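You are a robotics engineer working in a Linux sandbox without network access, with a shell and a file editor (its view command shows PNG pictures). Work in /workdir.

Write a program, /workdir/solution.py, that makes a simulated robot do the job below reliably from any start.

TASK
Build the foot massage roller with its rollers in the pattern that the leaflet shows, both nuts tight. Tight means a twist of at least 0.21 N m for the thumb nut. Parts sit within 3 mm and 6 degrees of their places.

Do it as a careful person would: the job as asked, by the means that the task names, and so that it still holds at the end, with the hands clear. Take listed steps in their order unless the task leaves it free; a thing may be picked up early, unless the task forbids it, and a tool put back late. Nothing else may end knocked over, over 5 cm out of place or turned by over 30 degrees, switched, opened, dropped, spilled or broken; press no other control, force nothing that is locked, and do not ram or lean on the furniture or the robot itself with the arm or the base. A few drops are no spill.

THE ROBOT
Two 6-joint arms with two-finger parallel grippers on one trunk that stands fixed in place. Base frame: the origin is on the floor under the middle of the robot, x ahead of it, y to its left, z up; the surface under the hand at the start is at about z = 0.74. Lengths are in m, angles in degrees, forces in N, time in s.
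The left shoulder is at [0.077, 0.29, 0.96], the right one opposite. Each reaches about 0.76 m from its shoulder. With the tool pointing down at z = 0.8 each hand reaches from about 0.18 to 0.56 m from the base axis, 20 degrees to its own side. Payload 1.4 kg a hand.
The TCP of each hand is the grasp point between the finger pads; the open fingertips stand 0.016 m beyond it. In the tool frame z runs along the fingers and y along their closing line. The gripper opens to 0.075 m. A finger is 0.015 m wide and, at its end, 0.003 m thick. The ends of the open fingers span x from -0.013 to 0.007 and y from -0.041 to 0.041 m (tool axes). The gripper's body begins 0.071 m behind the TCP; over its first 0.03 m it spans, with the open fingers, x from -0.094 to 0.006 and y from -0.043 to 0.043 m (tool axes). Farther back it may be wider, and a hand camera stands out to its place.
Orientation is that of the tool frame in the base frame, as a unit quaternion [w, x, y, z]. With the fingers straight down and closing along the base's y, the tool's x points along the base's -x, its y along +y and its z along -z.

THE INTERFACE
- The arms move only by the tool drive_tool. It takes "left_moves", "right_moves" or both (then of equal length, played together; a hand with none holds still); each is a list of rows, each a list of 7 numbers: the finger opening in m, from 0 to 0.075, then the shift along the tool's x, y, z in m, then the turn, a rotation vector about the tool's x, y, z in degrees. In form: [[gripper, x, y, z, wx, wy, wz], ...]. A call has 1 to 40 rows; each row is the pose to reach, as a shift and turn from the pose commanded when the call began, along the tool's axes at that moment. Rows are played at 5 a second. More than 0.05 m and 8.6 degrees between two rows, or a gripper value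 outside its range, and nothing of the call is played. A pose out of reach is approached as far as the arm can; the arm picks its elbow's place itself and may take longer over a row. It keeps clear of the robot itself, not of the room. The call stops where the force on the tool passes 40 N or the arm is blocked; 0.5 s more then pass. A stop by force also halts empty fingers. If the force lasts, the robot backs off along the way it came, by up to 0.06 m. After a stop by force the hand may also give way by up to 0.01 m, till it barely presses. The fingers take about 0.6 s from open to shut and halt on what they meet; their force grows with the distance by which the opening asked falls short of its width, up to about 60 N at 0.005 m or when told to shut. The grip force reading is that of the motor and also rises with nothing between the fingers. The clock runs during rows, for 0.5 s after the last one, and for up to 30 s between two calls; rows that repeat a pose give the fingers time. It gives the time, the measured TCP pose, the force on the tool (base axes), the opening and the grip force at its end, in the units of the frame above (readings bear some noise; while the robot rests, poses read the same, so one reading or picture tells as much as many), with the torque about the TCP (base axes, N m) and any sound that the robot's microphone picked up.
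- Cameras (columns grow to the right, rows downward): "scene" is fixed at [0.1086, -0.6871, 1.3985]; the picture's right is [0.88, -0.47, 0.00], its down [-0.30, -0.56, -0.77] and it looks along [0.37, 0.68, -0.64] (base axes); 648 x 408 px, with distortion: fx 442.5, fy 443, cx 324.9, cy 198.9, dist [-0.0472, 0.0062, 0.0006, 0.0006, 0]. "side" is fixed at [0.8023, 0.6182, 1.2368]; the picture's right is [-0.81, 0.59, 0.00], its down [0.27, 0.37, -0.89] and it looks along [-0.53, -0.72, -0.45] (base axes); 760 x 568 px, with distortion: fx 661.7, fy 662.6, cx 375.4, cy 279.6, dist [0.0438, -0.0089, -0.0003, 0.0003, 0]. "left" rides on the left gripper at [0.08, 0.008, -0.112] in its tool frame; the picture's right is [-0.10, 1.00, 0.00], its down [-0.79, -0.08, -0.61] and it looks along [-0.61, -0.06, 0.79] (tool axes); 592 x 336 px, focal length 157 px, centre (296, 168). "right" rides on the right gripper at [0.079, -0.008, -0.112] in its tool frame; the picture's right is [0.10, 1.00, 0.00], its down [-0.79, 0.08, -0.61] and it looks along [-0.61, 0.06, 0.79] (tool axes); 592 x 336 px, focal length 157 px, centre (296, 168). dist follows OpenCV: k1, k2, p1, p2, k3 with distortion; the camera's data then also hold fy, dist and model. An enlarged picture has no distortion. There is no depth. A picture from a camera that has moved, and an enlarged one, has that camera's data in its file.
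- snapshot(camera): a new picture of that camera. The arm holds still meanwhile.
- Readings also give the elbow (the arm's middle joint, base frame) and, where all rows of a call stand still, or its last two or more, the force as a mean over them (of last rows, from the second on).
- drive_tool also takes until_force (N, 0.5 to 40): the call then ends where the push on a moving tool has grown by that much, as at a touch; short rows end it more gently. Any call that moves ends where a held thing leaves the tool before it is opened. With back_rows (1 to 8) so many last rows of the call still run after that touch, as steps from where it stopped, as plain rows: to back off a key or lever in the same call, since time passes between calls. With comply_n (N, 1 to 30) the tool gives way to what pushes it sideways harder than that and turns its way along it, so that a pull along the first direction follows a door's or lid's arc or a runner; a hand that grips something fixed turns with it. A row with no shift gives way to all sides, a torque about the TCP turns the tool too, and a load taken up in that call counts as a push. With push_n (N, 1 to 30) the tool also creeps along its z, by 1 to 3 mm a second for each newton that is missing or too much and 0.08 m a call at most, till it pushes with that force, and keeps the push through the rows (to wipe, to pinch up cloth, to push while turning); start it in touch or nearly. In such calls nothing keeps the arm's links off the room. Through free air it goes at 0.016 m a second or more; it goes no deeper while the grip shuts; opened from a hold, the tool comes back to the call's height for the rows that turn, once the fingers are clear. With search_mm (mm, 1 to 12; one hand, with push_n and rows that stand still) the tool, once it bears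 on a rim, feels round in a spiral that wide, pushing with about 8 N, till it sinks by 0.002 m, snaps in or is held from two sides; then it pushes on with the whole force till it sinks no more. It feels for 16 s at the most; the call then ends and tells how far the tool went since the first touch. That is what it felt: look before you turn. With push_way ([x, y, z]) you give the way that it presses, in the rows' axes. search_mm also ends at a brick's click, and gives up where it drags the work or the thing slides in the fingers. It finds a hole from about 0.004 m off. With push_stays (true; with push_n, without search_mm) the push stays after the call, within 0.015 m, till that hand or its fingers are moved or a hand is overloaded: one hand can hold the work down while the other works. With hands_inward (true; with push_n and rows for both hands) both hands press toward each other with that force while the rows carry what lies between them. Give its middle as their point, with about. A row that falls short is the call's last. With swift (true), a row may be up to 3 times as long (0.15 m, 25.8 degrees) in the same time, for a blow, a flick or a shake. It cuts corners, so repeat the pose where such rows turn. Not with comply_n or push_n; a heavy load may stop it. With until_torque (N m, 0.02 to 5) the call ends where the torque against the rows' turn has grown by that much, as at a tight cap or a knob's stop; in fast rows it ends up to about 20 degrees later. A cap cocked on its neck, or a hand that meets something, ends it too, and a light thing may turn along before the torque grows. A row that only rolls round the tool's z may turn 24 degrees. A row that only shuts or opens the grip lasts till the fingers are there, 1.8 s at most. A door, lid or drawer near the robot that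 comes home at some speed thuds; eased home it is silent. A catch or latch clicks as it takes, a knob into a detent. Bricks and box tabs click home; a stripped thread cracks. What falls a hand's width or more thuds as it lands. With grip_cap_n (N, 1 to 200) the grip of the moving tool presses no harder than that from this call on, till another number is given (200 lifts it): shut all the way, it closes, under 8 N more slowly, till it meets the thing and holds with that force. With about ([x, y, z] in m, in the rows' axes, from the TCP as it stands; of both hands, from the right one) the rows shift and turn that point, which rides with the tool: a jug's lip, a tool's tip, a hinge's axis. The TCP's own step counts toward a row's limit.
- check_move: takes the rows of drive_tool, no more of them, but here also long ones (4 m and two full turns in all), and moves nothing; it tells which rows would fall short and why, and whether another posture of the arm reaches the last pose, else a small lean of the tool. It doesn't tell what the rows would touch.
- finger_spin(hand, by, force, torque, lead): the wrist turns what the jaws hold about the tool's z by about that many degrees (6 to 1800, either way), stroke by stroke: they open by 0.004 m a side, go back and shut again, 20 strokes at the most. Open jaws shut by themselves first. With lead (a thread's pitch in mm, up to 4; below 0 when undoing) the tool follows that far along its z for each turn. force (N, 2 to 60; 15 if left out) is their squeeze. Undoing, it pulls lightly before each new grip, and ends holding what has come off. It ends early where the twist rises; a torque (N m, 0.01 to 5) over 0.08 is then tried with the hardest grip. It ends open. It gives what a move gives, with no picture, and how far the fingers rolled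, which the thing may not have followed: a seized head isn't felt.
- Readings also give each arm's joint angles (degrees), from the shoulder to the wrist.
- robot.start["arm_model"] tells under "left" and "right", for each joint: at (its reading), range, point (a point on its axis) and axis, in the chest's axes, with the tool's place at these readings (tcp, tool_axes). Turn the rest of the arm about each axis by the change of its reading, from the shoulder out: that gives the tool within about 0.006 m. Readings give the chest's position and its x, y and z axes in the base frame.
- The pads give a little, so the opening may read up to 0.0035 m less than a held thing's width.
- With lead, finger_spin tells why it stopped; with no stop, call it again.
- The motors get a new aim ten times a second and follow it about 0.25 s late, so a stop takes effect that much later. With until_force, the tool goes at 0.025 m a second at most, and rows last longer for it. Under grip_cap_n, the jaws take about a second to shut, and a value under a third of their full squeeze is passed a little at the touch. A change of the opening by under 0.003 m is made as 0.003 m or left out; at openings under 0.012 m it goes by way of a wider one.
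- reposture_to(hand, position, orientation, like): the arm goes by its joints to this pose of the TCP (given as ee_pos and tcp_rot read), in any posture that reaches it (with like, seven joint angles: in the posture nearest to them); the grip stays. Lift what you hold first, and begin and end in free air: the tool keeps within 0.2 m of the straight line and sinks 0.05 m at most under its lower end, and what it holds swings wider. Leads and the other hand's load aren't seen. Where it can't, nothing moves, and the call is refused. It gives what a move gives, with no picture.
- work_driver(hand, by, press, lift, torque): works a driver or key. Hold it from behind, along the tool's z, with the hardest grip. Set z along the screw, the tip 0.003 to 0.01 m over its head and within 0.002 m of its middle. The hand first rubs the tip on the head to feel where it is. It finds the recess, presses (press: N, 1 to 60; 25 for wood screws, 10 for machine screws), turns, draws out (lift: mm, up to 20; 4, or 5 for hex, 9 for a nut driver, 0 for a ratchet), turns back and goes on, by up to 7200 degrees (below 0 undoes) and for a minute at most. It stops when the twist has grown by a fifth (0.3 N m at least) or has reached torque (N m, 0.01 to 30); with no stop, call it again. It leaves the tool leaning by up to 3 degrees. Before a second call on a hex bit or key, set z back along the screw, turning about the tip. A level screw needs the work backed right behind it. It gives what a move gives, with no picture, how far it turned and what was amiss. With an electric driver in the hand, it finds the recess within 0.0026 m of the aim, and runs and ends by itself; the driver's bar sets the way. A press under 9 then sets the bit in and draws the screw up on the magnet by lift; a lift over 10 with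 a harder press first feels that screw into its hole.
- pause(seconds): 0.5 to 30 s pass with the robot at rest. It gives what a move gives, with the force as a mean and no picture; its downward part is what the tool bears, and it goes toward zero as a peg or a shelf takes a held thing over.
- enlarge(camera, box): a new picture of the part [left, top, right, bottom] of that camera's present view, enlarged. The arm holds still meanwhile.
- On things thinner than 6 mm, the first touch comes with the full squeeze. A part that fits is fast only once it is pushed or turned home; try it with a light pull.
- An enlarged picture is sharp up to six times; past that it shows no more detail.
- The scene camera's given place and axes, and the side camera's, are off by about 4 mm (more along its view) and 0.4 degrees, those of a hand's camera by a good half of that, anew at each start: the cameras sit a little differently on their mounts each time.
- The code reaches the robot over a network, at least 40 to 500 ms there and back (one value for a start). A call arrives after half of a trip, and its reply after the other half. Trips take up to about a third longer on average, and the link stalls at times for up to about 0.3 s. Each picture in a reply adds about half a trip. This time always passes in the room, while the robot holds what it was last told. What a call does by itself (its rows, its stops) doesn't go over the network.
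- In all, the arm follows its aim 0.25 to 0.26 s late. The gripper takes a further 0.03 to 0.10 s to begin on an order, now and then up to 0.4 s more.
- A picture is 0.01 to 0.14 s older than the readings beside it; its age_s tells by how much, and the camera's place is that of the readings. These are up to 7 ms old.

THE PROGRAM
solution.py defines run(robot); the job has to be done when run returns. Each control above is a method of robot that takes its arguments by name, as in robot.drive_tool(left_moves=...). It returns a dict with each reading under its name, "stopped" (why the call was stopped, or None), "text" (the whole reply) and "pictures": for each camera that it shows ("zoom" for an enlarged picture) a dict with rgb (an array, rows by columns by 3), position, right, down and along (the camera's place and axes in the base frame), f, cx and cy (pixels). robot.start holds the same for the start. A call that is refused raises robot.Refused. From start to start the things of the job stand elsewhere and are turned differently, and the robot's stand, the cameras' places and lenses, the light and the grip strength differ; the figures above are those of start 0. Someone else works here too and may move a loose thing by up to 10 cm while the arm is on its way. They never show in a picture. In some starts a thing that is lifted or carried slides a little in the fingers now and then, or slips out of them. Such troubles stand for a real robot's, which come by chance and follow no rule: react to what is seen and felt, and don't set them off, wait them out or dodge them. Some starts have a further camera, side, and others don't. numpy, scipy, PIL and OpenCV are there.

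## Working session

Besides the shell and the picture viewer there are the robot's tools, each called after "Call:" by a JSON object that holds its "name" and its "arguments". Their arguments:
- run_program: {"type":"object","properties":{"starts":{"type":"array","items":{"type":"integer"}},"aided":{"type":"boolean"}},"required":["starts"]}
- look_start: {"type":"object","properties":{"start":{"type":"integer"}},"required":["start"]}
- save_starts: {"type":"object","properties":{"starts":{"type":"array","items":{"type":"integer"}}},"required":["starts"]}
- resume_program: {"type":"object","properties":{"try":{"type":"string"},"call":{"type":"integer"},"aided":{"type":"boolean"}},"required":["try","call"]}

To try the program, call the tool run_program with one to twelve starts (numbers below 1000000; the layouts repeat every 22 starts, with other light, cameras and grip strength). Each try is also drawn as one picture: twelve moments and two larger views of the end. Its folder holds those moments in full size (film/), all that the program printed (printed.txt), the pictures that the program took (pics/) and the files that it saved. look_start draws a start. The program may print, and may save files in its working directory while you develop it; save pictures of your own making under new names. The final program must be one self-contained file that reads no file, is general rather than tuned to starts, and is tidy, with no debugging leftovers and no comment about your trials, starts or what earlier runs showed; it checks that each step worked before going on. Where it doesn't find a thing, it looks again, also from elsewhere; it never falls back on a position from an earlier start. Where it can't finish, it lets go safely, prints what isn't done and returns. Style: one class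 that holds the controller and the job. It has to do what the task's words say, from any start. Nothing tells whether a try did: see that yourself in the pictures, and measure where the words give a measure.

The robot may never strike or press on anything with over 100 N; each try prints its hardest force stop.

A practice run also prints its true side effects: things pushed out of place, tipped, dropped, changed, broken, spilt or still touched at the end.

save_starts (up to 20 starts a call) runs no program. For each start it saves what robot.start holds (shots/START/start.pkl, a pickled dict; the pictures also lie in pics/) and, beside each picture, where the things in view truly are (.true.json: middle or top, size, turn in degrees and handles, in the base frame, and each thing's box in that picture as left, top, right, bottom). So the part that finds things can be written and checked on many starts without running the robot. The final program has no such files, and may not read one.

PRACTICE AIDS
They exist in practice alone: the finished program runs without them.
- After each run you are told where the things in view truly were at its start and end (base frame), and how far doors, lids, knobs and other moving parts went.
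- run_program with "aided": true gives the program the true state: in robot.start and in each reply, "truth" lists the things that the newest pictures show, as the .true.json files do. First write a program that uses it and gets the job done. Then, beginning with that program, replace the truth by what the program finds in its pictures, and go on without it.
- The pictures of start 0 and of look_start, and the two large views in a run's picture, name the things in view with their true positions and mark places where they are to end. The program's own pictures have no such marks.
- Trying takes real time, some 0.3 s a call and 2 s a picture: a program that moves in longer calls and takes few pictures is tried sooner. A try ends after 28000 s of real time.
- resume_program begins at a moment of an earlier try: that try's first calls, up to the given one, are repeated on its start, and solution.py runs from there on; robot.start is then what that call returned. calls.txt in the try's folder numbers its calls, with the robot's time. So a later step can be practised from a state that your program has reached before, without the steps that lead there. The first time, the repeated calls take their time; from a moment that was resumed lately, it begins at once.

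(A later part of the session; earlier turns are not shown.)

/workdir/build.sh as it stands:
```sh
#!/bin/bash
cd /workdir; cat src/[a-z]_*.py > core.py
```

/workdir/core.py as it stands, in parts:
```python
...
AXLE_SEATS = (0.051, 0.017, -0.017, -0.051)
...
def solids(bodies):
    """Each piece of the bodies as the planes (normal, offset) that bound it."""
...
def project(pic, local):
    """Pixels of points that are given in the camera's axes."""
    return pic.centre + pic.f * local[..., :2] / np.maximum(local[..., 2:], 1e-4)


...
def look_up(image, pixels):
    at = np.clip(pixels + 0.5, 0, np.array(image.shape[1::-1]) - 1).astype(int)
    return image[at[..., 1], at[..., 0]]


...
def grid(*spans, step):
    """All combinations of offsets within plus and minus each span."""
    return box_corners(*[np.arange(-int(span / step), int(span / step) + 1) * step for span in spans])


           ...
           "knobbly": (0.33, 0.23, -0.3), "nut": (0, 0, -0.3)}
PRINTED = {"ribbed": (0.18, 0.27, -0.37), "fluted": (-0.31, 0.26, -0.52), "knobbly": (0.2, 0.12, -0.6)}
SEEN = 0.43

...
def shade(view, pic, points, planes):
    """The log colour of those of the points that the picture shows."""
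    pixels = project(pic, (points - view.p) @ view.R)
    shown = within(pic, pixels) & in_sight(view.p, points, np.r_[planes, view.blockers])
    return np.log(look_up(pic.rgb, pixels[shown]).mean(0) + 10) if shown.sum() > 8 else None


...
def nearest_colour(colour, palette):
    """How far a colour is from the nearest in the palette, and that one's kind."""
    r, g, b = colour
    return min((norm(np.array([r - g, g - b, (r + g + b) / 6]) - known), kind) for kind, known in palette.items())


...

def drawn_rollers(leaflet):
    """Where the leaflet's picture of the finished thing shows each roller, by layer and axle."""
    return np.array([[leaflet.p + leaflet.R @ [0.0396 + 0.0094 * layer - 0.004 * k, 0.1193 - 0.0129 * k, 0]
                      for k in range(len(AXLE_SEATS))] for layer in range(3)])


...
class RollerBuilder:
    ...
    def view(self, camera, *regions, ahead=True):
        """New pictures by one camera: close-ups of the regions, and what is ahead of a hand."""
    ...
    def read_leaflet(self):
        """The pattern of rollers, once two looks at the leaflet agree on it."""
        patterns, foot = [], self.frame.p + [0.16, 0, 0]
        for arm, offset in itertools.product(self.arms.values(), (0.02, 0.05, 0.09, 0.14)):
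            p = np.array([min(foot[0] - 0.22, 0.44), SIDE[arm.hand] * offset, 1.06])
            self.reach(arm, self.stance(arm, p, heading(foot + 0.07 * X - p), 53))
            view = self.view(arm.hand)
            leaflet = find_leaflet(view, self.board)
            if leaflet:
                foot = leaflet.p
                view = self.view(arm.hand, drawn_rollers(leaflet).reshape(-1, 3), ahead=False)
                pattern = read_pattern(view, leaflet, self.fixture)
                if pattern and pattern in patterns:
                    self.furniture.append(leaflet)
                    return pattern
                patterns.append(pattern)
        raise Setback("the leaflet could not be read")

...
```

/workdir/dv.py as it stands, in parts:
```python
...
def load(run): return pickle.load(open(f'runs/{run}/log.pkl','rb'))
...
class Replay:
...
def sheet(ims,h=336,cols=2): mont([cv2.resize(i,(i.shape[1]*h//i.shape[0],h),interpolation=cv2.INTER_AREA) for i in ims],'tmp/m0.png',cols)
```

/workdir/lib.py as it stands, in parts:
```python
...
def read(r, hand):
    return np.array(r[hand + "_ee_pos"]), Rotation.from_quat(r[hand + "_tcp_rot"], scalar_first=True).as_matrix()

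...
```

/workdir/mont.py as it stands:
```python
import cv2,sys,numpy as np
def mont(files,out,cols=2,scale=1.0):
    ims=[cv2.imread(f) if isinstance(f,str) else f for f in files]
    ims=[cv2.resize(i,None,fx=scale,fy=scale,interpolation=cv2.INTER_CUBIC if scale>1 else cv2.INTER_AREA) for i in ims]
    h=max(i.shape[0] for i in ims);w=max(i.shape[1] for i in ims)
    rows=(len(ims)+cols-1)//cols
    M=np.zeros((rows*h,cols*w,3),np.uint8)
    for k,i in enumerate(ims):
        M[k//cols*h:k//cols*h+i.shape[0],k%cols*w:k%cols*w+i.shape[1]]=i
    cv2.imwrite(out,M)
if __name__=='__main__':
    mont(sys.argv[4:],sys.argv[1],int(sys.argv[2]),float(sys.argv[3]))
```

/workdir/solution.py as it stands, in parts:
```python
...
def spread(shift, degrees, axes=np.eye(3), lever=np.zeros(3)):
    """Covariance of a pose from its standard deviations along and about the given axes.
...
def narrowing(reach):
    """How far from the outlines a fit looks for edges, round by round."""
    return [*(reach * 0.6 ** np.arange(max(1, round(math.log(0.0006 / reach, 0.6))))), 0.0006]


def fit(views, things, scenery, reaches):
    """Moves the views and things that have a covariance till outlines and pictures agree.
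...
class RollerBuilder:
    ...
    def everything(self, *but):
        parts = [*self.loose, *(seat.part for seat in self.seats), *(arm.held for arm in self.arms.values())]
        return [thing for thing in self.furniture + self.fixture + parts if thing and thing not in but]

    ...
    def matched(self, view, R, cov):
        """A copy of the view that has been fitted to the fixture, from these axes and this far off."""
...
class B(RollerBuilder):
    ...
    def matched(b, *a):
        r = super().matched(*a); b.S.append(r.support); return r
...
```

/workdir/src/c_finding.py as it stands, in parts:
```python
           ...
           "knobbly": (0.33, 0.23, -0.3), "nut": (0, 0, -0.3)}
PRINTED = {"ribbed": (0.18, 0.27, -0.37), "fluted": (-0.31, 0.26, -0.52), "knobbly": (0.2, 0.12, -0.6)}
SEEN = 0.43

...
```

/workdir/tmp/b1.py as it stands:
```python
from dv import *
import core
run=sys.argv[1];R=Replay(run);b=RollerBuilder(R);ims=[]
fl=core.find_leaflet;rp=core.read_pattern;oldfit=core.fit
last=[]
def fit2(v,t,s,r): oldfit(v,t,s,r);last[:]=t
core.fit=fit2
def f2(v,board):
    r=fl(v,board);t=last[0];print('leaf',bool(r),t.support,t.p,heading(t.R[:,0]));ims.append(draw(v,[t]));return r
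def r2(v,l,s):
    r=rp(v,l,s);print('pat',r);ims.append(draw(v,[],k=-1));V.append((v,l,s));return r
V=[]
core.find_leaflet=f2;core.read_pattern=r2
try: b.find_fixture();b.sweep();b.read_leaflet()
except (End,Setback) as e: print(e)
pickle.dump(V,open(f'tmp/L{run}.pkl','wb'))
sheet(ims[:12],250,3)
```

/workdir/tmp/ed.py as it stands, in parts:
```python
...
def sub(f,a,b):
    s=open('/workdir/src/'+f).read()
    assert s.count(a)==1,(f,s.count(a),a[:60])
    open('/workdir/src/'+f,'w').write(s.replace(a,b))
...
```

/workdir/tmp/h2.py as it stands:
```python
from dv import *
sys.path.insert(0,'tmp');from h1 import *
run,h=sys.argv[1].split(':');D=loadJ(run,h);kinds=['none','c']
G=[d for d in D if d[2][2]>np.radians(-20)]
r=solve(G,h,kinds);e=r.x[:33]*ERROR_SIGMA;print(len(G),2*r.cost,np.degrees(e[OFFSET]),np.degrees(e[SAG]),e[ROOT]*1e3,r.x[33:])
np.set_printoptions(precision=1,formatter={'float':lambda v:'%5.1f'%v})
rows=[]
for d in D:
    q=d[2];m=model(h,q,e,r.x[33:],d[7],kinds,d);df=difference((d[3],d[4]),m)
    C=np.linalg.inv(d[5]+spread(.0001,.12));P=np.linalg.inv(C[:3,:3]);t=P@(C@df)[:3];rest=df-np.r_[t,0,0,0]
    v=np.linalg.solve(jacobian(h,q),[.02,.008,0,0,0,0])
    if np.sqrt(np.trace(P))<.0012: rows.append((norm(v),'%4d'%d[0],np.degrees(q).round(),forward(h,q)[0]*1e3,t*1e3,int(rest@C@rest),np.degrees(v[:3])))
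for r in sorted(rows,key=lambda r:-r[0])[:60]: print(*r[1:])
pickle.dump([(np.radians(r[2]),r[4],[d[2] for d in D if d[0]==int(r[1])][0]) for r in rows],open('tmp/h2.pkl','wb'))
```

```bash
cd /workdir && cat > tmp/g3b.py <<'E'
import sys,pickle
from dv import Replay,End
RUN=sys.argv[1];OUT=[];G={'__name__':'sol'}
exec(open(f'runs/{RUN}/solution.py').read(),G)
from types import SimpleNamespace as Record
RB=G['RollerBuilder'];old=RB.register;spread,fit,narrowing=G['spread'],G['fit'],G['narrowing']
def reg(b,view):
    v=old(b,view)
    if v.trusted and v.camera in b.arms:
        arm=b.arms[v.camera]
        w=RB.matched(b,v,v.R,spread(.004,1));w=Record(**{**vars(w),'cov':spread(.02,5)});fit([w],b.fixture,b.everything(),narrowing(.0015))
        OUT.append((b.robot.i,v.camera,arm.looked_from.copy(),w.p,w.R,w.cov,[(t.seen,t.support) for t in b.fixture],arm.mount,arm.held.kind if arm.held else None,arm.errors.copy(),arm.command.copy(),b.reading[v.camera+'_wrist_force']))
    return v
RB.register=reg
R=Replay(RUN);R.truth=[];type(R).n=property(lambda s:s.i)
try: G['main'](R)
except End: print('end')
pickle.dump(OUT,open(f'tmp/J{RUN}.pkl','wb'));print(RUN,len(OUT))
E
(for r in 032_start60 031_start26 033_start66; do ./py tmp/g3b.py $r; done > tmp/g3_y.txt 2>&1 &) ; ./py tmp/h2.py 033_start73:left | head -22;  ./py tmp/h2.py 033_start73:right | head -12; for r in 032_start57 032_start54; do ./py tmp/g3b.py $r; done; cat tmp/g3_y.txt
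```

```text
25 253.45081105547956 [ 0.19 -0.79  1.24 -2.52  0.96  3.72] [ 0.    0.06  0.04  0.1  -0.01  0.01] [-23.99  -1.9    5.71] [ 0.51 -2.84  0.36 -0.65 -0.08  0.21  0.    0.    0.    0.    0.    0.  ]
  17 [-22.0  41.0 -39.0  -9.0  -0.0   8.0] [452.8 134.9 967.3] [  0.3   0.6  -0.4] 5 [  1.9   5.5  -9.3]
 548 [-19.0  37.0 -33.0 -10.0   1.0  16.0] [448.4 156.3 971.3] [  1.9   0.9  -0.8] 2 [  1.9   5.1  -8.4]
 615 [-47.0  52.0 -46.0 -27.0 -21.0 -42.0] [401.2 -112.5 921.4] [ -2.1   0.3   0.0] 2 [  2.3   3.8  -7.0]
 623 [-46.0  52.0 -45.0 -29.0 -22.0 -43.0] [405.1 -111.4 918.6] [ -2.3   0.2  -0.3] 4 [  2.3   3.7  -6.9]
  19 [-42.0  48.0 -50.0 -10.0  17.0  45.0] [427.6 -11.6 967.2] [  0.2   0.3  -0.4] 2 [  2.3   4.0  -7.2]
 231 [-48.0  53.0 -47.0 -31.0 -16.0 -31.0] [405.0 -124.3 921.8] [  0.4   2.4   0.3] 4 [  2.3   3.5  -6.6]
 550 [-41.0  45.0 -47.0  -9.0  19.0  55.0] [429.6   8.8 973.1] [  1.5   0.9  -0.2] 7 [  2.4   3.8  -6.7]
 453 [-45.0  48.0 -42.0 -22.0 -12.0 -36.0] [407.5 -57.9 930.1] [ -0.2   1.7   0.0] 6 [  2.3   3.5  -6.3]
 480 [-45.0  48.0 -38.0 -31.0 -21.0 -43.0] [408.1 -90.1 914.5] [ -0.5   2.5  -0.1] 4 [  2.3   3.3  -6.0]
  15 [-13.0  25.0 -13.0 -11.0  -1.0   9.0] [384.1 214.8 968.0] [  1.3   0.6  -0.6] 11 [  1.9   4.3  -6.2]
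 236 [-49.0  52.0 -43.0 -34.0 -16.0 -30.0] [402.6 -128.6 908.9] [  0.8   1.3  -0.4] 2 [  2.3   3.1  -5.8]
 468 [-45.0  47.0 -38.0 -25.0 -12.0 -36.0] [403.1 -61.0 916.0] [ -0.2   0.9   0.0] 0 [  2.3   3.1  -5.6]
 484 [-45.0  47.0 -34.0 -34.0 -21.0 -42.0] [402.6 -94.5 908.0] [ -0.3   2.2  -0.4] 4 [  2.3   3.0  -5.4]
 473 [-39.0  54.0 -29.0 -54.0   2.0   4.0] [498.2 -49.8 839.0] [ -1.0  -1.4  -0.2] 7 [  2.1   3.0  -5.6]
 387 [-49.0  51.0 -39.0 -38.0 -16.0 -30.0] [402.1 -128.1 905.1] [  0.9   1.0  -0.3] 3 [  2.3   2.8  -5.2]
 457 [-45.0  46.0 -33.0 -29.0 -12.0 -35.0] [400.3 -59.3 906.4] [ -0.0   1.4  -0.1] 2 [  2.4   2.9  -5.1]
 357 [-46.0  43.0 -31.0 -37.0 -18.0 -34.0] [403.3 -96.5 931.4] [ -0.4   1.6   0.7] 3 [  2.4   2.8  -4.8]
 351 [-43.0   6.0  47.0 -77.0 -20.0 -36.0] [263.9  69.1 830.0] [ -0.2   1.0  -0.6] 5 [  4.1   2.1  -2.5]
 673 [-12.0 -10.0  27.0 -53.0 -27.0 -34.0] [376.2 179.0 995.2] [ -0.3   0.9   0.2] 0 [  2.5   4.2  -3.7]
  58 [-11.0 -10.0  27.0 -55.0 -27.0 -33.0] [380.8 179.5 995.0] [  0.9  -0.5  -0.6] 0 [  2.5   4.2  -3.7]
 361 [-46.0  44.0 -27.0 -41.0 -17.0 -34.0] [402.2 -93.5 906.7] [ -0.6   1.6   0.1] 5 [  2.4   2.5  -4.5]
52 449.77451094241775 [ 0.24  0.54 -0.29  0.26  0.42  0.54] [ 0.    0.04 -0.04  0.24 -0.   -0.  ] [-14.39  -1.56   3.54] [-0.32 -2.77 -0.04 -0.48 -0.06  0.13  0.    0.    0.    0.    0.    0.  ]
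 161 [ 39.0  58.0 -38.0 -38.0 -10.0 -28.0] [480.3  29.7 834.4] [ -0.1   0.4  -0.4] 5 [ -0.7   7.1 -13.5]
  37 [ 10.0  35.0 -27.0  -8.0   0.0 -20.0] [431.4 -218.3 963.1] [  0.1  -0.4  -0.9] 5 [  0.6   6.0  -9.6]
 567 [ 14.0  34.0 -26.0 -10.0  -0.0 -14.0] [429.1 -194.9 966.3] [ -0.2  -0.1  -0.9] 2 [  0.4   6.0  -9.5]
  35 [ -9.0  35.0 -30.0  -9.0   0.0  18.0] [447.3 -371.8 971.3] [ -0.6  -0.7  -0.6] 4 [  1.5   5.5  -8.8]
 565 [ -5.0  34.0 -28.0  -9.0   1.0  25.0] [447.9 -348.4 972.3] [  0.2  -0.0  -0.2] 3 [  1.3   5.6  -8.8]
 703 [ 41.0  35.0 -17.0 -21.0 -21.0 -79.0] [397.0 -31.3 916.2] [ -1.9  -0.8   0.5] 11 [ -0.9   5.0  -8.0]
 771 [ 40.0  35.0 -15.0 -23.0 -19.0 -80.0] [397.1 -30.7 905.6] [ -1.5  -0.9   0.5] 12 [ -0.9   4.9  -7.9]
 170 [ 32.0  26.0  -4.0 -33.0  16.0  56.0] [399.7 -74.3 920.0] [  0.1   0.9  -0.4] 5 [ -0.5   4.8  -7.1]
 690 [ 40.0  28.0  -9.0 -34.0 -15.0 -43.0] [394.4 -34.0 928.0] [ -1.0  -0.7  -0.0] 3 [ -0.9   4.7  -7.0]
 694 [ 38.0  26.0  -6.0 -40.0   0.0   1.0] [395.8 -36.9 926.3] [ -0.9  -0.3  -0.3] 3 [ -0.8   4.7  -6.9]
 174 [ 32.0  26.0  -1.0 -36.0  17.0  57.0] [400.4 -75.9 907.1] [ -0.5   1.0  -0.4] 2 [ -0.5   4.7  -6.9]
The massage roller is built and both nuts are tight.
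032_start57 216
The massage roller is built and both nuts are tight.
032_start54 227
The massage roller is built and both nuts are tight.
032_start60 259
031_start26 132
```

```bash
cd /workdir && for a in 032_start60:left 031_start26:left 032_start54:right 033_start66:right 033_start77:right 033_start77:left; do echo $a; ./py tmp/h2.py $a > tmp/o.txt; head -1 tmp/o.txt | cut -c1-150; tail -n +2 tmp/o.txt | sed 's/\[/ /' | sort -k4 -n | head -7 | cut -c1-100; done
```

```text
032_start60:left
26 244.65267566829277 [-0.72  0.02 -0.17  2.32  1.55  2.9 ] [-0.    0.03  0.08  0.23  0.52  0.04] [17.73 -2.92  2.  ] [-0.33 -2.39 -0.44  0.55 -0.12  
   6  -31.0  48.0 -53.0 -15.0   5.0  15.0] [488.8  44.5 974.8] [  0.5   1.2  -0.9] 0 [  2.0   6.7 -1
  20  -21.0  45.0 -47.0 -19.0   8.0  27.0] [527.8 127.3 974.1] [ -1.6   1.2  -1.0] 9 [  1.8   6.7 -1
  18   -1.0  44.0 -45.0 -19.0  -4.0 -10.0] [548.3 285.3 973.8] [ -0.6   3.3  -0.7] 5 [  1.0   8.0 -1
 295  -28.0  51.0 -44.0 -21.0 -17.0 -52.0] [502.0  51.1 913.3] [  0.6   2.2  -0.7] 2 [  1.9   5.9 -1
 316  -28.0  49.0 -42.0 -23.0 -17.0 -51.0] [501.6  42.8 924.8] [  0.7   1.1   0.7] 1 [  1.9   5.5 -1
 302  -28.0  49.0 -40.0 -25.0 -17.0 -51.0] [498.4  43.7 912.5] [  1.0   1.7  -0.1] 0 [  1.9   5.3  -
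 727  -31.0  41.0 -40.0 -24.0   3.0  13.0] [478.7  44.1 975.9] [ -0.5   1.1  -0.4] 0 [  2.1   4.5  -
031_start26:left
22 203.88998571378642 [-0.86  0.55  0.37  2.    1.29 -0.07] [ 0.    0.04  0.01  0.12 -0.14 -0.01] [15.54  2.21  3.6 ] [ 0.55 -4.14 -0.59  0.5   0.09  
  17  -22.0  35.0 -30.0 -10.0  -0.0  33.0] [423.7 125.5 972.7] [  0.8   0.4  -0.5] 1 [  2.0   4.6  -
  15   -3.0  34.0 -28.0  -9.0  -2.0  -6.0] [446.7 279.0 971.0] [  2.7   0.7  -0.3] 3 [  1.2   5.7  -
   3  -39.0  19.0  -6.0 -33.0   6.0  24.0] [374.1  41.8 977.1] [  1.0   0.5  -0.5] 1 [  2.8   2.3  -
  13   11.0  18.0  -4.0 -17.0  -1.0 -10.0] [377.1 363.5 969.7] [  2.8   0.8  -0.1] 2 [  0.7   4.8  -
 355  -25.0  24.0  -1.0 -27.0 -22.0 -86.0] [402.9 115.3 914.0] [ -0.2  -0.0   0.6] 0 [  2.4   3.5  -
 428  -25.0  24.0   1.0 -29.0 -22.0 -86.0] [401.5 116.5 909.7] [  1.3  -2.2  -0.0] 6 [  2.4   3.5  -
 259  -31.0  21.0   2.0 -40.0 -15.0 -37.0] [398.4  78.8 926.0] [ -0.0  -0.2  -1.6] 0 [  2.5   3.0  -
032_start54:right
15 98.51945754497339 [ 0.99  0.1   0.33  1.71 -1.76 -0.14] [-0.    0.06  0.02 -0.18 -0.11 -0.  ] [12.95 -3.33  2.03] [-0.43 -2.22  0.63  0.44 -0.13  0
  38   36.0  47.0 -51.0 -15.0 -15.0 -43.0] [477.5 -16.3 975.7] [ -2.4  -1.1   1.0] 6 [ -0.6  10.2 -1
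  24   46.0  47.0 -50.0 -21.0 -12.0 -28.0] [431.1  59.0 977.0] [ -1.0  -1.4  -0.1] 8 [ -1.0   9.2 -1
  64   46.0  56.0 -48.0 -40.0   8.0  11.0] [449.0 127.4 905.7] [  0.2  -2.2   1.7] 9 [ -1.0   8.9 -1
  97   47.0  55.0 -46.0 -41.0   8.0  10.0] [445.3 132.2 903.5] [  0.2  -1.8   2.1] 5 [ -1.0   8.4 -1
 443   42.0  51.0 -45.0 -34.0  19.0  33.0] [450.4  94.8 935.3] [  1.0  -3.4   2.5] 5 [ -0.8   8.5 -1
  78   47.0  56.0 -44.0 -43.0   8.0  10.0] [445.5 132.6 892.7] [ -1.1  -0.4   0.3] 2 [ -1.0   8.0 -1
 705   40.0  51.0 -44.0 -30.0  24.0  45.0] [448.8  76.1 921.8] [  0.8   0.3   0.8] 1 [ -0.8   8.5 -1
033_start66:right
033_start77:right
28 233.24711216729062 [-0.35  0.62 -0.02 -1.54  0.06  3.64] [-0.    0.02  0.01 -0.15  0.12 -0.01] [-7.7   5.95  2.52] [-0.31 -3.1  -0.38 -0.3   0.23  
  38   22.0  48.0 -51.0 -17.0 -11.0 -32.0] [531.6 -120.6 970.4] [ -1.0  -0.8   0.4] 4 [ -0.0  10.4 -
 472    5.0  47.0 -50.0 -15.0   5.0  11.0] [548.2 -252.3 972.6] [ -0.4  -3.3  -0.4] 5 [  0.8   9.7 -
 911   20.0  47.0 -50.0 -15.0 -14.0 -40.0] [533.0 -138.6 973.7] [ -1.1  -1.5   1.6] 9 [  0.1  10.2 -
 764   29.0  53.0 -49.0 -23.0  23.0  43.0] [501.9 -12.2 923.9] [ -0.2  -1.7   1.2] 7 [ -0.3  10.1 -1
 460   34.0  46.0 -48.0 -21.0  -2.0 -10.0] [478.8 -18.2 973.2] [  0.2  -1.1   0.5] 2 [ -0.5   9.3 -1
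 909    1.0  46.0 -48.0 -17.0   0.0  -3.0] [548.8 -289.3 973.7] [ -1.6  -1.7  -0.3] 15 [  0.9   8.9 
  24   33.0  45.0 -47.0 -18.0  -5.0 -16.0] [476.5 -37.9 973.8] [  0.9  -0.9   0.6] 7 [ -0.5   9.1 -1
033_start77:left
23 200.67980051313356 [-0.32 -0.15 -0.64  2.   -0.61  2.28] [-0.    0.05  0.04  0.03  0.32  0.  ] [ 4.23  6.86 -1.69] [ 0.13 -1.71 -0.34  0.17  0.26 -
  18   -8.0  48.0 -52.0 -15.0   0.0  -3.0] [548.1 235.7 973.7] [  1.2   2.5   0.2] 6 [  1.3   9.3 -1
  20  -28.0  48.0 -51.0 -20.0  16.0  32.0] [528.3  76.7 970.7] [ -0.2   0.4  -1.1] 11 [  1.9   6.5 -
 457  -26.0  48.0 -51.0 -17.0  19.0  41.0] [528.9 101.0 975.2] [  0.0   0.7   0.9] 11 [  1.9   6.6 -
 455   -6.0  47.0 -50.0 -16.0   2.0   4.0] [550.2 253.6 974.9] [ -0.2   0.9   1.3] 17 [  1.2   8.9 -
 443  -35.0  46.0 -48.0 -20.0  12.0  26.0] [481.6  18.2 978.7] [  0.1  -0.9  -1.2] 4 [  2.2   4.9  -
 894  -30.0  45.0 -46.0 -27.0  15.0  25.0] [528.4  56.8 979.7] [ -0.8   0.0   0.2] 15 [  2.0   5.3  
 892  -10.0  44.0 -45.0 -21.0  -2.0 -10.0] [548.3 216.1 976.5] [  0.9   3.0   0.5] 9 [  1.4   7.4 -1Traceback (most recent call last):
  File "/workdir/tmp/h2.py", line 3, in <module>
    run,h=sys.argv[1].split(':');D=loadJ(run,h);kinds=['none','c']
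                                   ~~~~~^^^^^^^
  File "/workdir/tmp/g4.py", line 4, in loadJ
    D=[d for d in pickle.load(open(f'tmp/J{run}.pkl','rb')) if d[1]==h];out=[]
                              ~~~~^^^^^^^^^^^^^^^^^^^^^^^^
FileNotFoundError: [Errno 2] No such file or directory: 'tmp/J033_start66.pkl'
```

```bash
cd /workdir && ./py tmp/b1.py 033_start46
```

```text
leaf True 0.8143712574850299 [0.62 0.08 0.75] -6.744829255629319
pat [['ribbed', 'fluted', 'fluted', 'ribbed'], ['knobbly', 'knobbly', 'knobbly', 'knobbly'], ['ribbed', 'fluted', 'fluted', 'ribbed']]
leaf True 0.7705882352941177 [0.62 0.08 0.74] -6.880838404589055
pat [['ribbed', 'ribbed', 'ribbed', 'ribbed'], ['ribbed', 'fluted', 'fluted', 'ribbed'], ['knobbly', 'knobbly', 'knobbly', 'knobbly']]
leaf False 0.5178571428571429 [0.62 0.08 0.74] -8.2743620223533
leaf True 0.7916666666666666 [0.62 0.08 0.74] -7.323395500181225
pat [['ribbed', 'ribbed', 'ribbed', 'ribbed'], ['ribbed', 'fluted', 'fluted', 'ribbed'], ['knobbly', 'knobbly', 'knobbly', 'knobbly']]
```

View /workdir/tmp/m0.png

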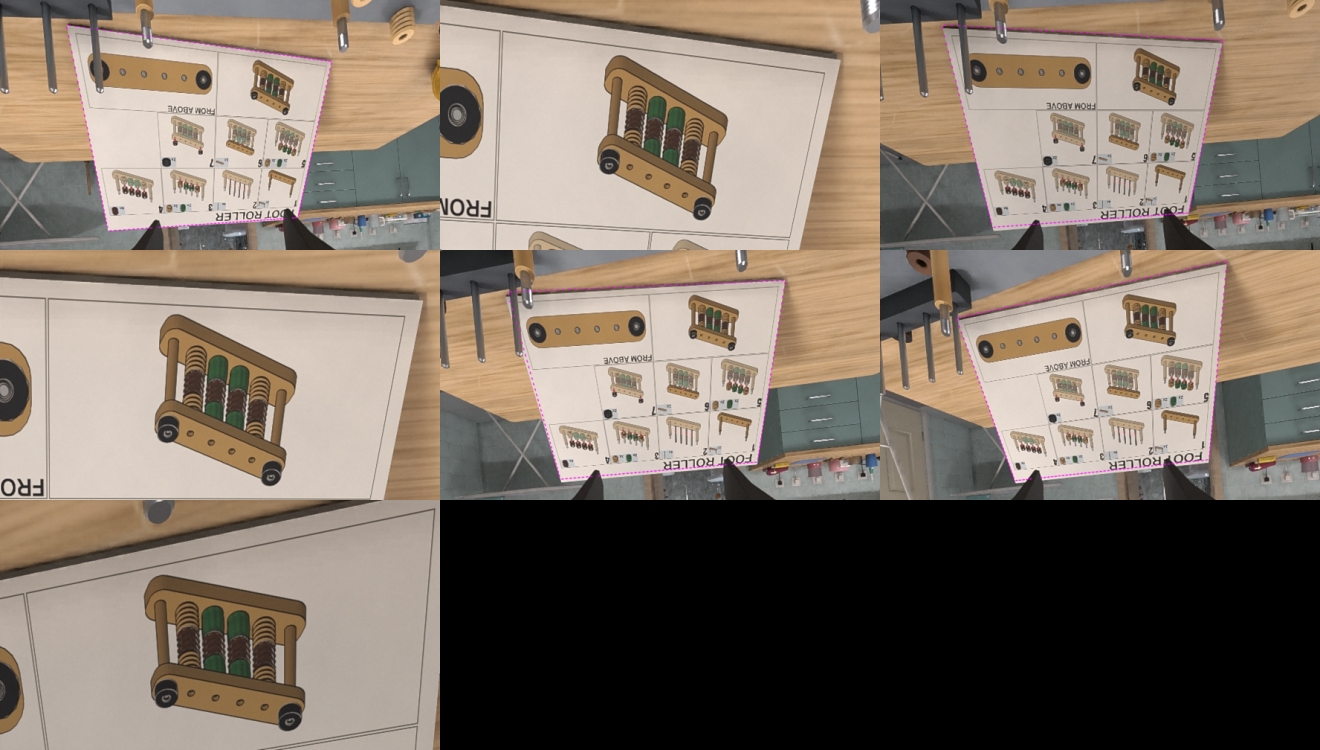

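```bash
cd /workdir && ls tmp/L0*; (for r in 033_start50 033_start59 033_start66 033_start67 033_start69 033_start70; do ./py tmp/b1.py $r; done > tmp/o1.txt 2>&1 &) ; for r in 033_start71 033_start73 033_start74 033_start77 033_start80; do ./py tmp/b1.py $r; done > tmp/o2.txt 2>&1; sleep 20; grep -h "leaf\|DIV" tmp/o1.txt tmp/o2.txt | cut -c1-50; cat > tmp/b3.py <<'E'
from dv import *
ims=[]
def rect(v,l,s=3000):
    g=np.stack(np.meshgrid(np.arange(.1,-.005,-1/s),np.arange(.15,.05,-1/s),indexing='ij'),-1)
    P=l.p+g@l.R[:,:2].T;u=project(v.pictures[-1],(P-v.p)@v.R).astype(np.float32)
    return cv2.remap(v.pictures[-1].rgb[...,::-1].copy(),u,None,cv2.INTER_LINEAR)
def dot(im,l,P,col,s=3000):
    for x,y,_ in (P.reshape(-1,3)-l.p)@l.R: cv2.circle(im,(int((.15-y)*s),int((.1-x)*s)),2,col,-1)
if __name__=='__main__':
  for f in sorted(glob.glob('tmp/L033*.pkl')):
    for v,l,s in pickle.load(open(f,'rb')):
        im=rect(v,l);dot(im,l,drawn_rollers(l),(255,0,255));ims.append(im)
  sheet(ims[:15],315,5)
E
./py tmp/b3.py
```

```text
tmp/L029_start35.pkl
tmp/L033_start46.pkl
leaf True 0.8224852071005917 [0.65 0.13 0.75] -4.2
leaf True 0.7333333333333333 [0.66 0.14 0.75] -4.2
leaf True 0.8176470588235294 [ 0.58 -0.12  0.74] -
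leaf True 0.8333333333333334 [ 0.58 -0.12  0.74] 0
leaf True 0.7797619047619048 [ 0.64 -0.04  0.75] 3
leaf True 0.7484662576687117 [ 0.64 -0.04  0.74] 3
DIVERGED 2 drive_tool enlarge
DIVERGED 2 drive_tool enlarge
leaf True 0.7380952380952381 [0.57 0.03 0.75] 8.08
leaf True 0.71875 [0.56 0.03 0.75] 7.9760740447603
leaf True 0.75 [ 0.56 -0.03  0.74] 6.6952346942332
leaf True 0.7532467532467533 [ 0.56 -0.03  0.74] 6
DIVERGED 2 drive_tool enlarge
leaf True 0.7928994082840237 [0.73 0.06 0.74] 5.80
leaf True 0.8023952095808383 [0.73 0.06 0.74] 6.19
leaf True 0.7988165680473372 [0.67 0.01 0.75] -8.7
leaf True 0.7810650887573964 [0.67 0.02 0.75] -8.6
DIVERGED 2 drive_tool enlarge
```

View /workdir/tmp/m0.png

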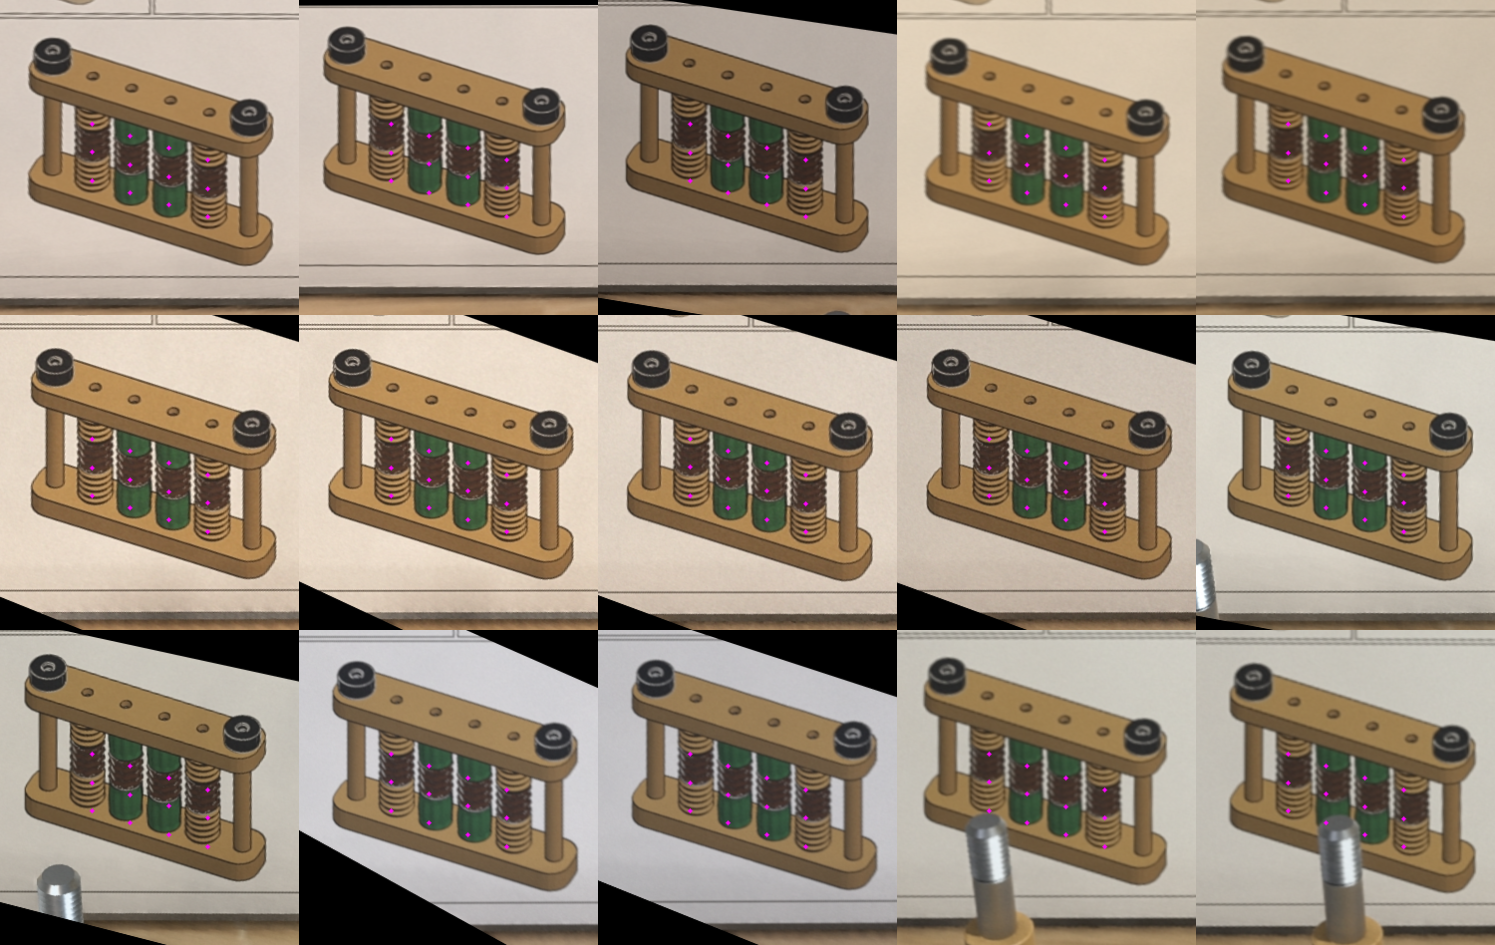

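```bash
cd /workdir && cat tmp/ed.py && cat > tmp/e20.py <<'E'
s=open('/workdir/src/c_finding.py').read()
s=s[:s.index('def drawn_rollers')]+'''def drawn_parts(leaflet):
    """Where the leaflet's picture of the finished thing shows the two nuts, then each roller."""
    rollers = [(0.042 + 0.0094 * layer - 0.004 * k, 0.1193 - 0.0129 * k, 0)
               for layer in range(3) for k in range(len(AXLE_SEATS))]
    return leaflet.p + np.array([(0.0827, 0.1327, 0), (0.062, 0.067, 0), *rollers]) @ leaflet.R.T


def read_pattern(view, leaflet, scenery):
    """The kinds of roller in the leaflet, by layer and axle, or None unless all are plain to see.

    The black nuts tell exactly where the picture lies.
    """
    pic, spots = view.pictures[-1], drawn_parts(leaflet)
    shifts, blot, patch = (grid(*spans, 0, step=0.0006) @ leaflet.R.T
                           for spans in ((0.009, 0.009), (0.005, 0.005), (0.0019, 0.0037)))
    nuts = shifts[:, None, None] + spots[:2, None] + blot
    spots += shifts[look_up(pic.rgb, project(pic, (nuts - view.p) @ view.R)).mean((1, 2, 3)).argmin()]
    paper, *shades = (shade(view, pic, spot + patch, solids(scenery))
                      for spot in (spots[2] + 0.035 * leaflet.R[:, 1], *spots))
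    if any(colour is None for colour in (paper, *shades)):
        return None
    doubts, kinds = zip(*[nearest_colour(colour - paper, PRINTED) for colour in shades])
    if kinds[:2] != ("nut", "nut") or "nut" in kinds[2:] or max(doubts[2:]) > 0.15:
        return None
    return np.reshape(kinds[2:], (-1, len(AXLE_SEATS))).tolist()
'''
s=s.replace('''"fluted": (-0.31, 0.26, -0.52), "knobbly": (0.2, 0.12, -0.6)}''','''"fluted": (-0.31, 0.26, -0.52),
           "knobbly": (0.2, 0.12, -0.6), "nut": (0, 0, -0.55)}''')
open('/workdir/src/c_finding.py','w').write(s)
s=open('/workdir/src/f_survey.py').read()
s=s.replace("view = self.view(arm.hand, drawn_rollers(leaflet).reshape(-1, 3), ahead=False)","view = self.view(arm.hand, drawn_parts(leaflet)[2:], ahead=False)")
open('/workdir/src/f_survey.py','w').write(s)
E
python3 tmp/e20.py; ./build.sh; cat > tmp/b4.py <<'E'
from dv import *
import core
old=core.nearest_colour;L=[];C={}
def nc(c,p):
    r=old(c,p);L.append(r[0]);a,g,b=c;C.setdefault(r[1],[]).append([a-g,g-b,(a+g+b)/6]);return r
core.nearest_colour=nc
for f in sorted(glob.glob('tmp/L03*.pkl')):
    o=[]
    for v,l,s in pickle.load(open(f,'rb')):
        L.clear();p=read_pattern(v,l,s);o.append((p and ''.join(k[0] for r in p for k in r),round(float(max(L[2:],default=0)),2)))
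    print(f[5:],o)
for k,v in C.items(): print(k,np.mean(v,0),np.std(v,0))
E
./py tmp/b4.py
```

```text
import sys
def sub(f,a,b):
    s=open('/workdir/src/'+f).read()
    assert s.count(a)==1,(f,s.count(a),a[:60])
    open('/workdir/src/'+f,'w').write(s.replace(a,b))
def between(f,a,z,b):
    s=open('/workdir/src/'+f).read();i=s.index(a);j=s.index(z,i) if z else len(s)
    open('/workdir/src/'+f,'w').write(s[:i]+b+s[j:])
033_start46.pkl [('rffrkkkkrffr', 0.06), ('rffrkkkkrffr', 0.07), ('rffrkkkkrffr', 0.07)]
033_start50.pkl [('rffrkkkkrffr', 0.07), ('rffrkkkkrffr', 0.07)]
033_start59.pkl [('rffrkkkkrffr', 0.06), ('rffrkkkkrffr', 0.05)]
033_start66.pkl [('rffrkkkkrffr', 0.06), ('rffrkkkkrffr', 0.07)]
033_start67.pkl []
033_start69.pkl []
033_start70.pkl [('rffrkkkkrffr', 0.07), ('rffrkkkkrffr', 0.07)]
033_start71.pkl [('rffrkkkkrffr', 0.07), ('rffrkkkkrffr', 0.07)]
033_start73.pkl []
033_start74.pkl [('rffrkkkkrffr', 0.06), (None, 0.23)]
033_start77.pkl [('rffrkkkkrffr', 0.07), ('rffrkkkkrffr', 0.07)]
033_start80.pkl []
nut [-0.01 -0.02 -0.5 ] [0.01 0.01 0.02]
ribbed [ 0.18  0.3  -0.37] [0.01 0.01 0.02]
fluted [-0.37  0.26 -0.53] [0.02 0.02 0.02]
knobbly [ 0.19  0.08 -0.59] [0.01 0.01 0.01]
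```

```bash
cd /workdir && cd tmp && python3 - <<'E'
from ed import *
sub('c_finding.py','''(0.18, 0.27, -0.37), "fluted": (-0.31, 0.26, -0.52),
           "knobbly": (0.2, 0.12, -0.6), "nut": (0, 0, -0.55)}''','''(0.18, 0.3, -0.37), "fluted": (-0.37, 0.26, -0.53),
           "knobbly": (0.19, 0.08, -0.59), "nut": (0, 0, -0.5)}''')
E
cd ..; ./build.sh; for s in 66 80; do awk '/NOTE drop/{f=1} f' runs/033_start$s/notes.txt | grep -v "nochoice\|MARK" | cut -c1-150 | head -22; done; ./py - <<'E'
from dv import *
ims=[cv2.imread(sorted(glob.glob(f'runs/033_start{s}/film/*.png'))[-1]) for s in (66,67,69,71,74,80)]
print(ims[0].shape);sheet(ims,340,3)
E
```

```text
91 t135 NOTE drop 1
99 t144 SETBACK the axle is not between the fingers
144 t199 part axle False 0.09 0.19 539 [ 0.48  0.37 -0.12 -0.14  0.07 -0.  ]
144 t199 stock True 18 18
144 t199 choose 1 axle up [ 0.08 -0.25  0.04] right (30, 0.008, 0) 2.56 1.99 0.00 20
149 t230  settle 10.78 1 0.99
151 t233 pick 0.71 6.90 [ 0.08  0.74  0.01 -0.    0.    0.  ]
156 t236  seen ['le', 'ri', 'sc', 'si'] [-0.79 -0.5  -0.56 -0.23 -0.09 -0.  ] 175 0.97
157 t239  settle 6.97 1 0.56
161 t239  seen ['le', 'ri', 'sc', 'si'] [-0.4   0.58 -0.4  -0.03  0.05  0.  ] 176 0.94
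161 t239  settle 0.54 0 0.54
162 t242  lower 6.00 True  off [0.28 0.22 4.99] lag [ 0.12 -0.2  -1.   -0.07  0.11  0.  ] [0.3, -0.1, 1.3] 6.90
163 t243  lower 0.00 True  off [ 0.36  0.45 -0.12] lag [ 0.07  0.21 -0.13  0.03 -0.03 -0.02] [-0.7, 0.2, 1.2] 6.90
170 t246 part axle True 0.77 0.96 156 [-0.09 -0.1   0.51  0.   -0.02  0.  ]
170 t246 choose 2 axle up [ 0.08 -0.29  0.04] right (30, 0.008, 0) 2.50 1.92 0.00 20
175 t256  settle 10.83 1 1.18
177 t259 pick 0.72 6.90 [-0.    0.38 -0.01 -0.    0.   -0.  ]
182 t264  seen ['le', 'ri', 'sc', 'si'] [-0.52 -1.24 -1.09 -0.22 -0.13  0.  ] 178 0.96
183 t267  settle 3.33 1 0.65
187 t267  seen ['le', 'ri', 'sc', 'si'] [ 0.48 -0.8   0.67 -0.07 -0.14  0.  ] 174 0.94
190 t271  settle 0.90 3 0.65
192 t274  lower 6.00 False pushed off [ 3.93  1.31 14.38] lag [ 2.84  1.1   8.29  0.27 -0.62  0.05] [0.2, 0.0, 5.2] 6.90
121 t145 NOTE drop 1
128 t153 SETBACK the axle is not between the fingers
169 t202 part axle False 0.09 0.15 451 [-2.05 -0.77 -0.03  0.29 -1.35  0.  ]
169 t202 stock True 18 18
169 t202 choose 1 axle up [ 0.08 -0.24  0.04] right (30, 0.008, 0) 2.56 1.95 0.00 21
174 t239  settle 10.58 1 0.51
176 t242 pick 0.72 7.00 [ 0.16  0.75  0.01 -0.    0.    0.  ]
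180 t245  seen ['le', 'ri', 'sc'] [-1.07 -1.95 -1.57 -0.76 -0.17 -0.01] 125 0.92
182 t248  settle 5.43 2 0.52
185 t248  seen ['le', 'ri', 'sc'] [ 0.02 -0.34 -0.94 -0.18  0.16 -0.  ] 129 0.95
193 t256  settle 1.10 8 0.93
195 t259  lower 6.00 False pushed off [ 1.59  2.16 13.81] lag [ 1.82  1.6   7.74  0.32 -0.65  0.05] [-0.8, -0.9, 8.0] 7.00
198 t259  seen ['le', 'ri', 'sc'] [ 0.13  0.15 -2.07  0.18 -0.37 -0.  ] 121 0.88
202 t261  seen ['le', 'ri', 'sc'] [-1.23  1.16  2.21 -0.1   0.33  0.  ] 124 0.96
206 t266  settle 2.53 4 0.49
209 t266  seen ['le', 'ri', 'sc'] [-0.12  0.48 -0.27 -0.09  0.16 -0.  ] 127 0.94
209 t266  settle 0.48 0 0.48
210 t268  lower 6.00 True  off [-0.73  0.19  5.66] lag [-0.96 -0.35 -0.33 -0.01  0.02  0.06] [-1.5, 0.6, 1.6] 6.70
211 t269  lower 0.00 True  off [-0.91  0.33  0.49] lag [-0.23  0.11  0.48  0.05 -0.07  0.02] [0.5, 0.4, 1.4] 6.70
217 t272 part axle True 0.73 0.93 120 [ 1.11  1.23  0.75 -1.22  1.19  0.  ]
217 t272 choose 2 axle up [ 0.09 -0.29  0.04] right (30, 0.008, 0) 2.51 1.86 0.00 21
223 t280  settle 10.56 2 0.52
(400, 640, 3)
```

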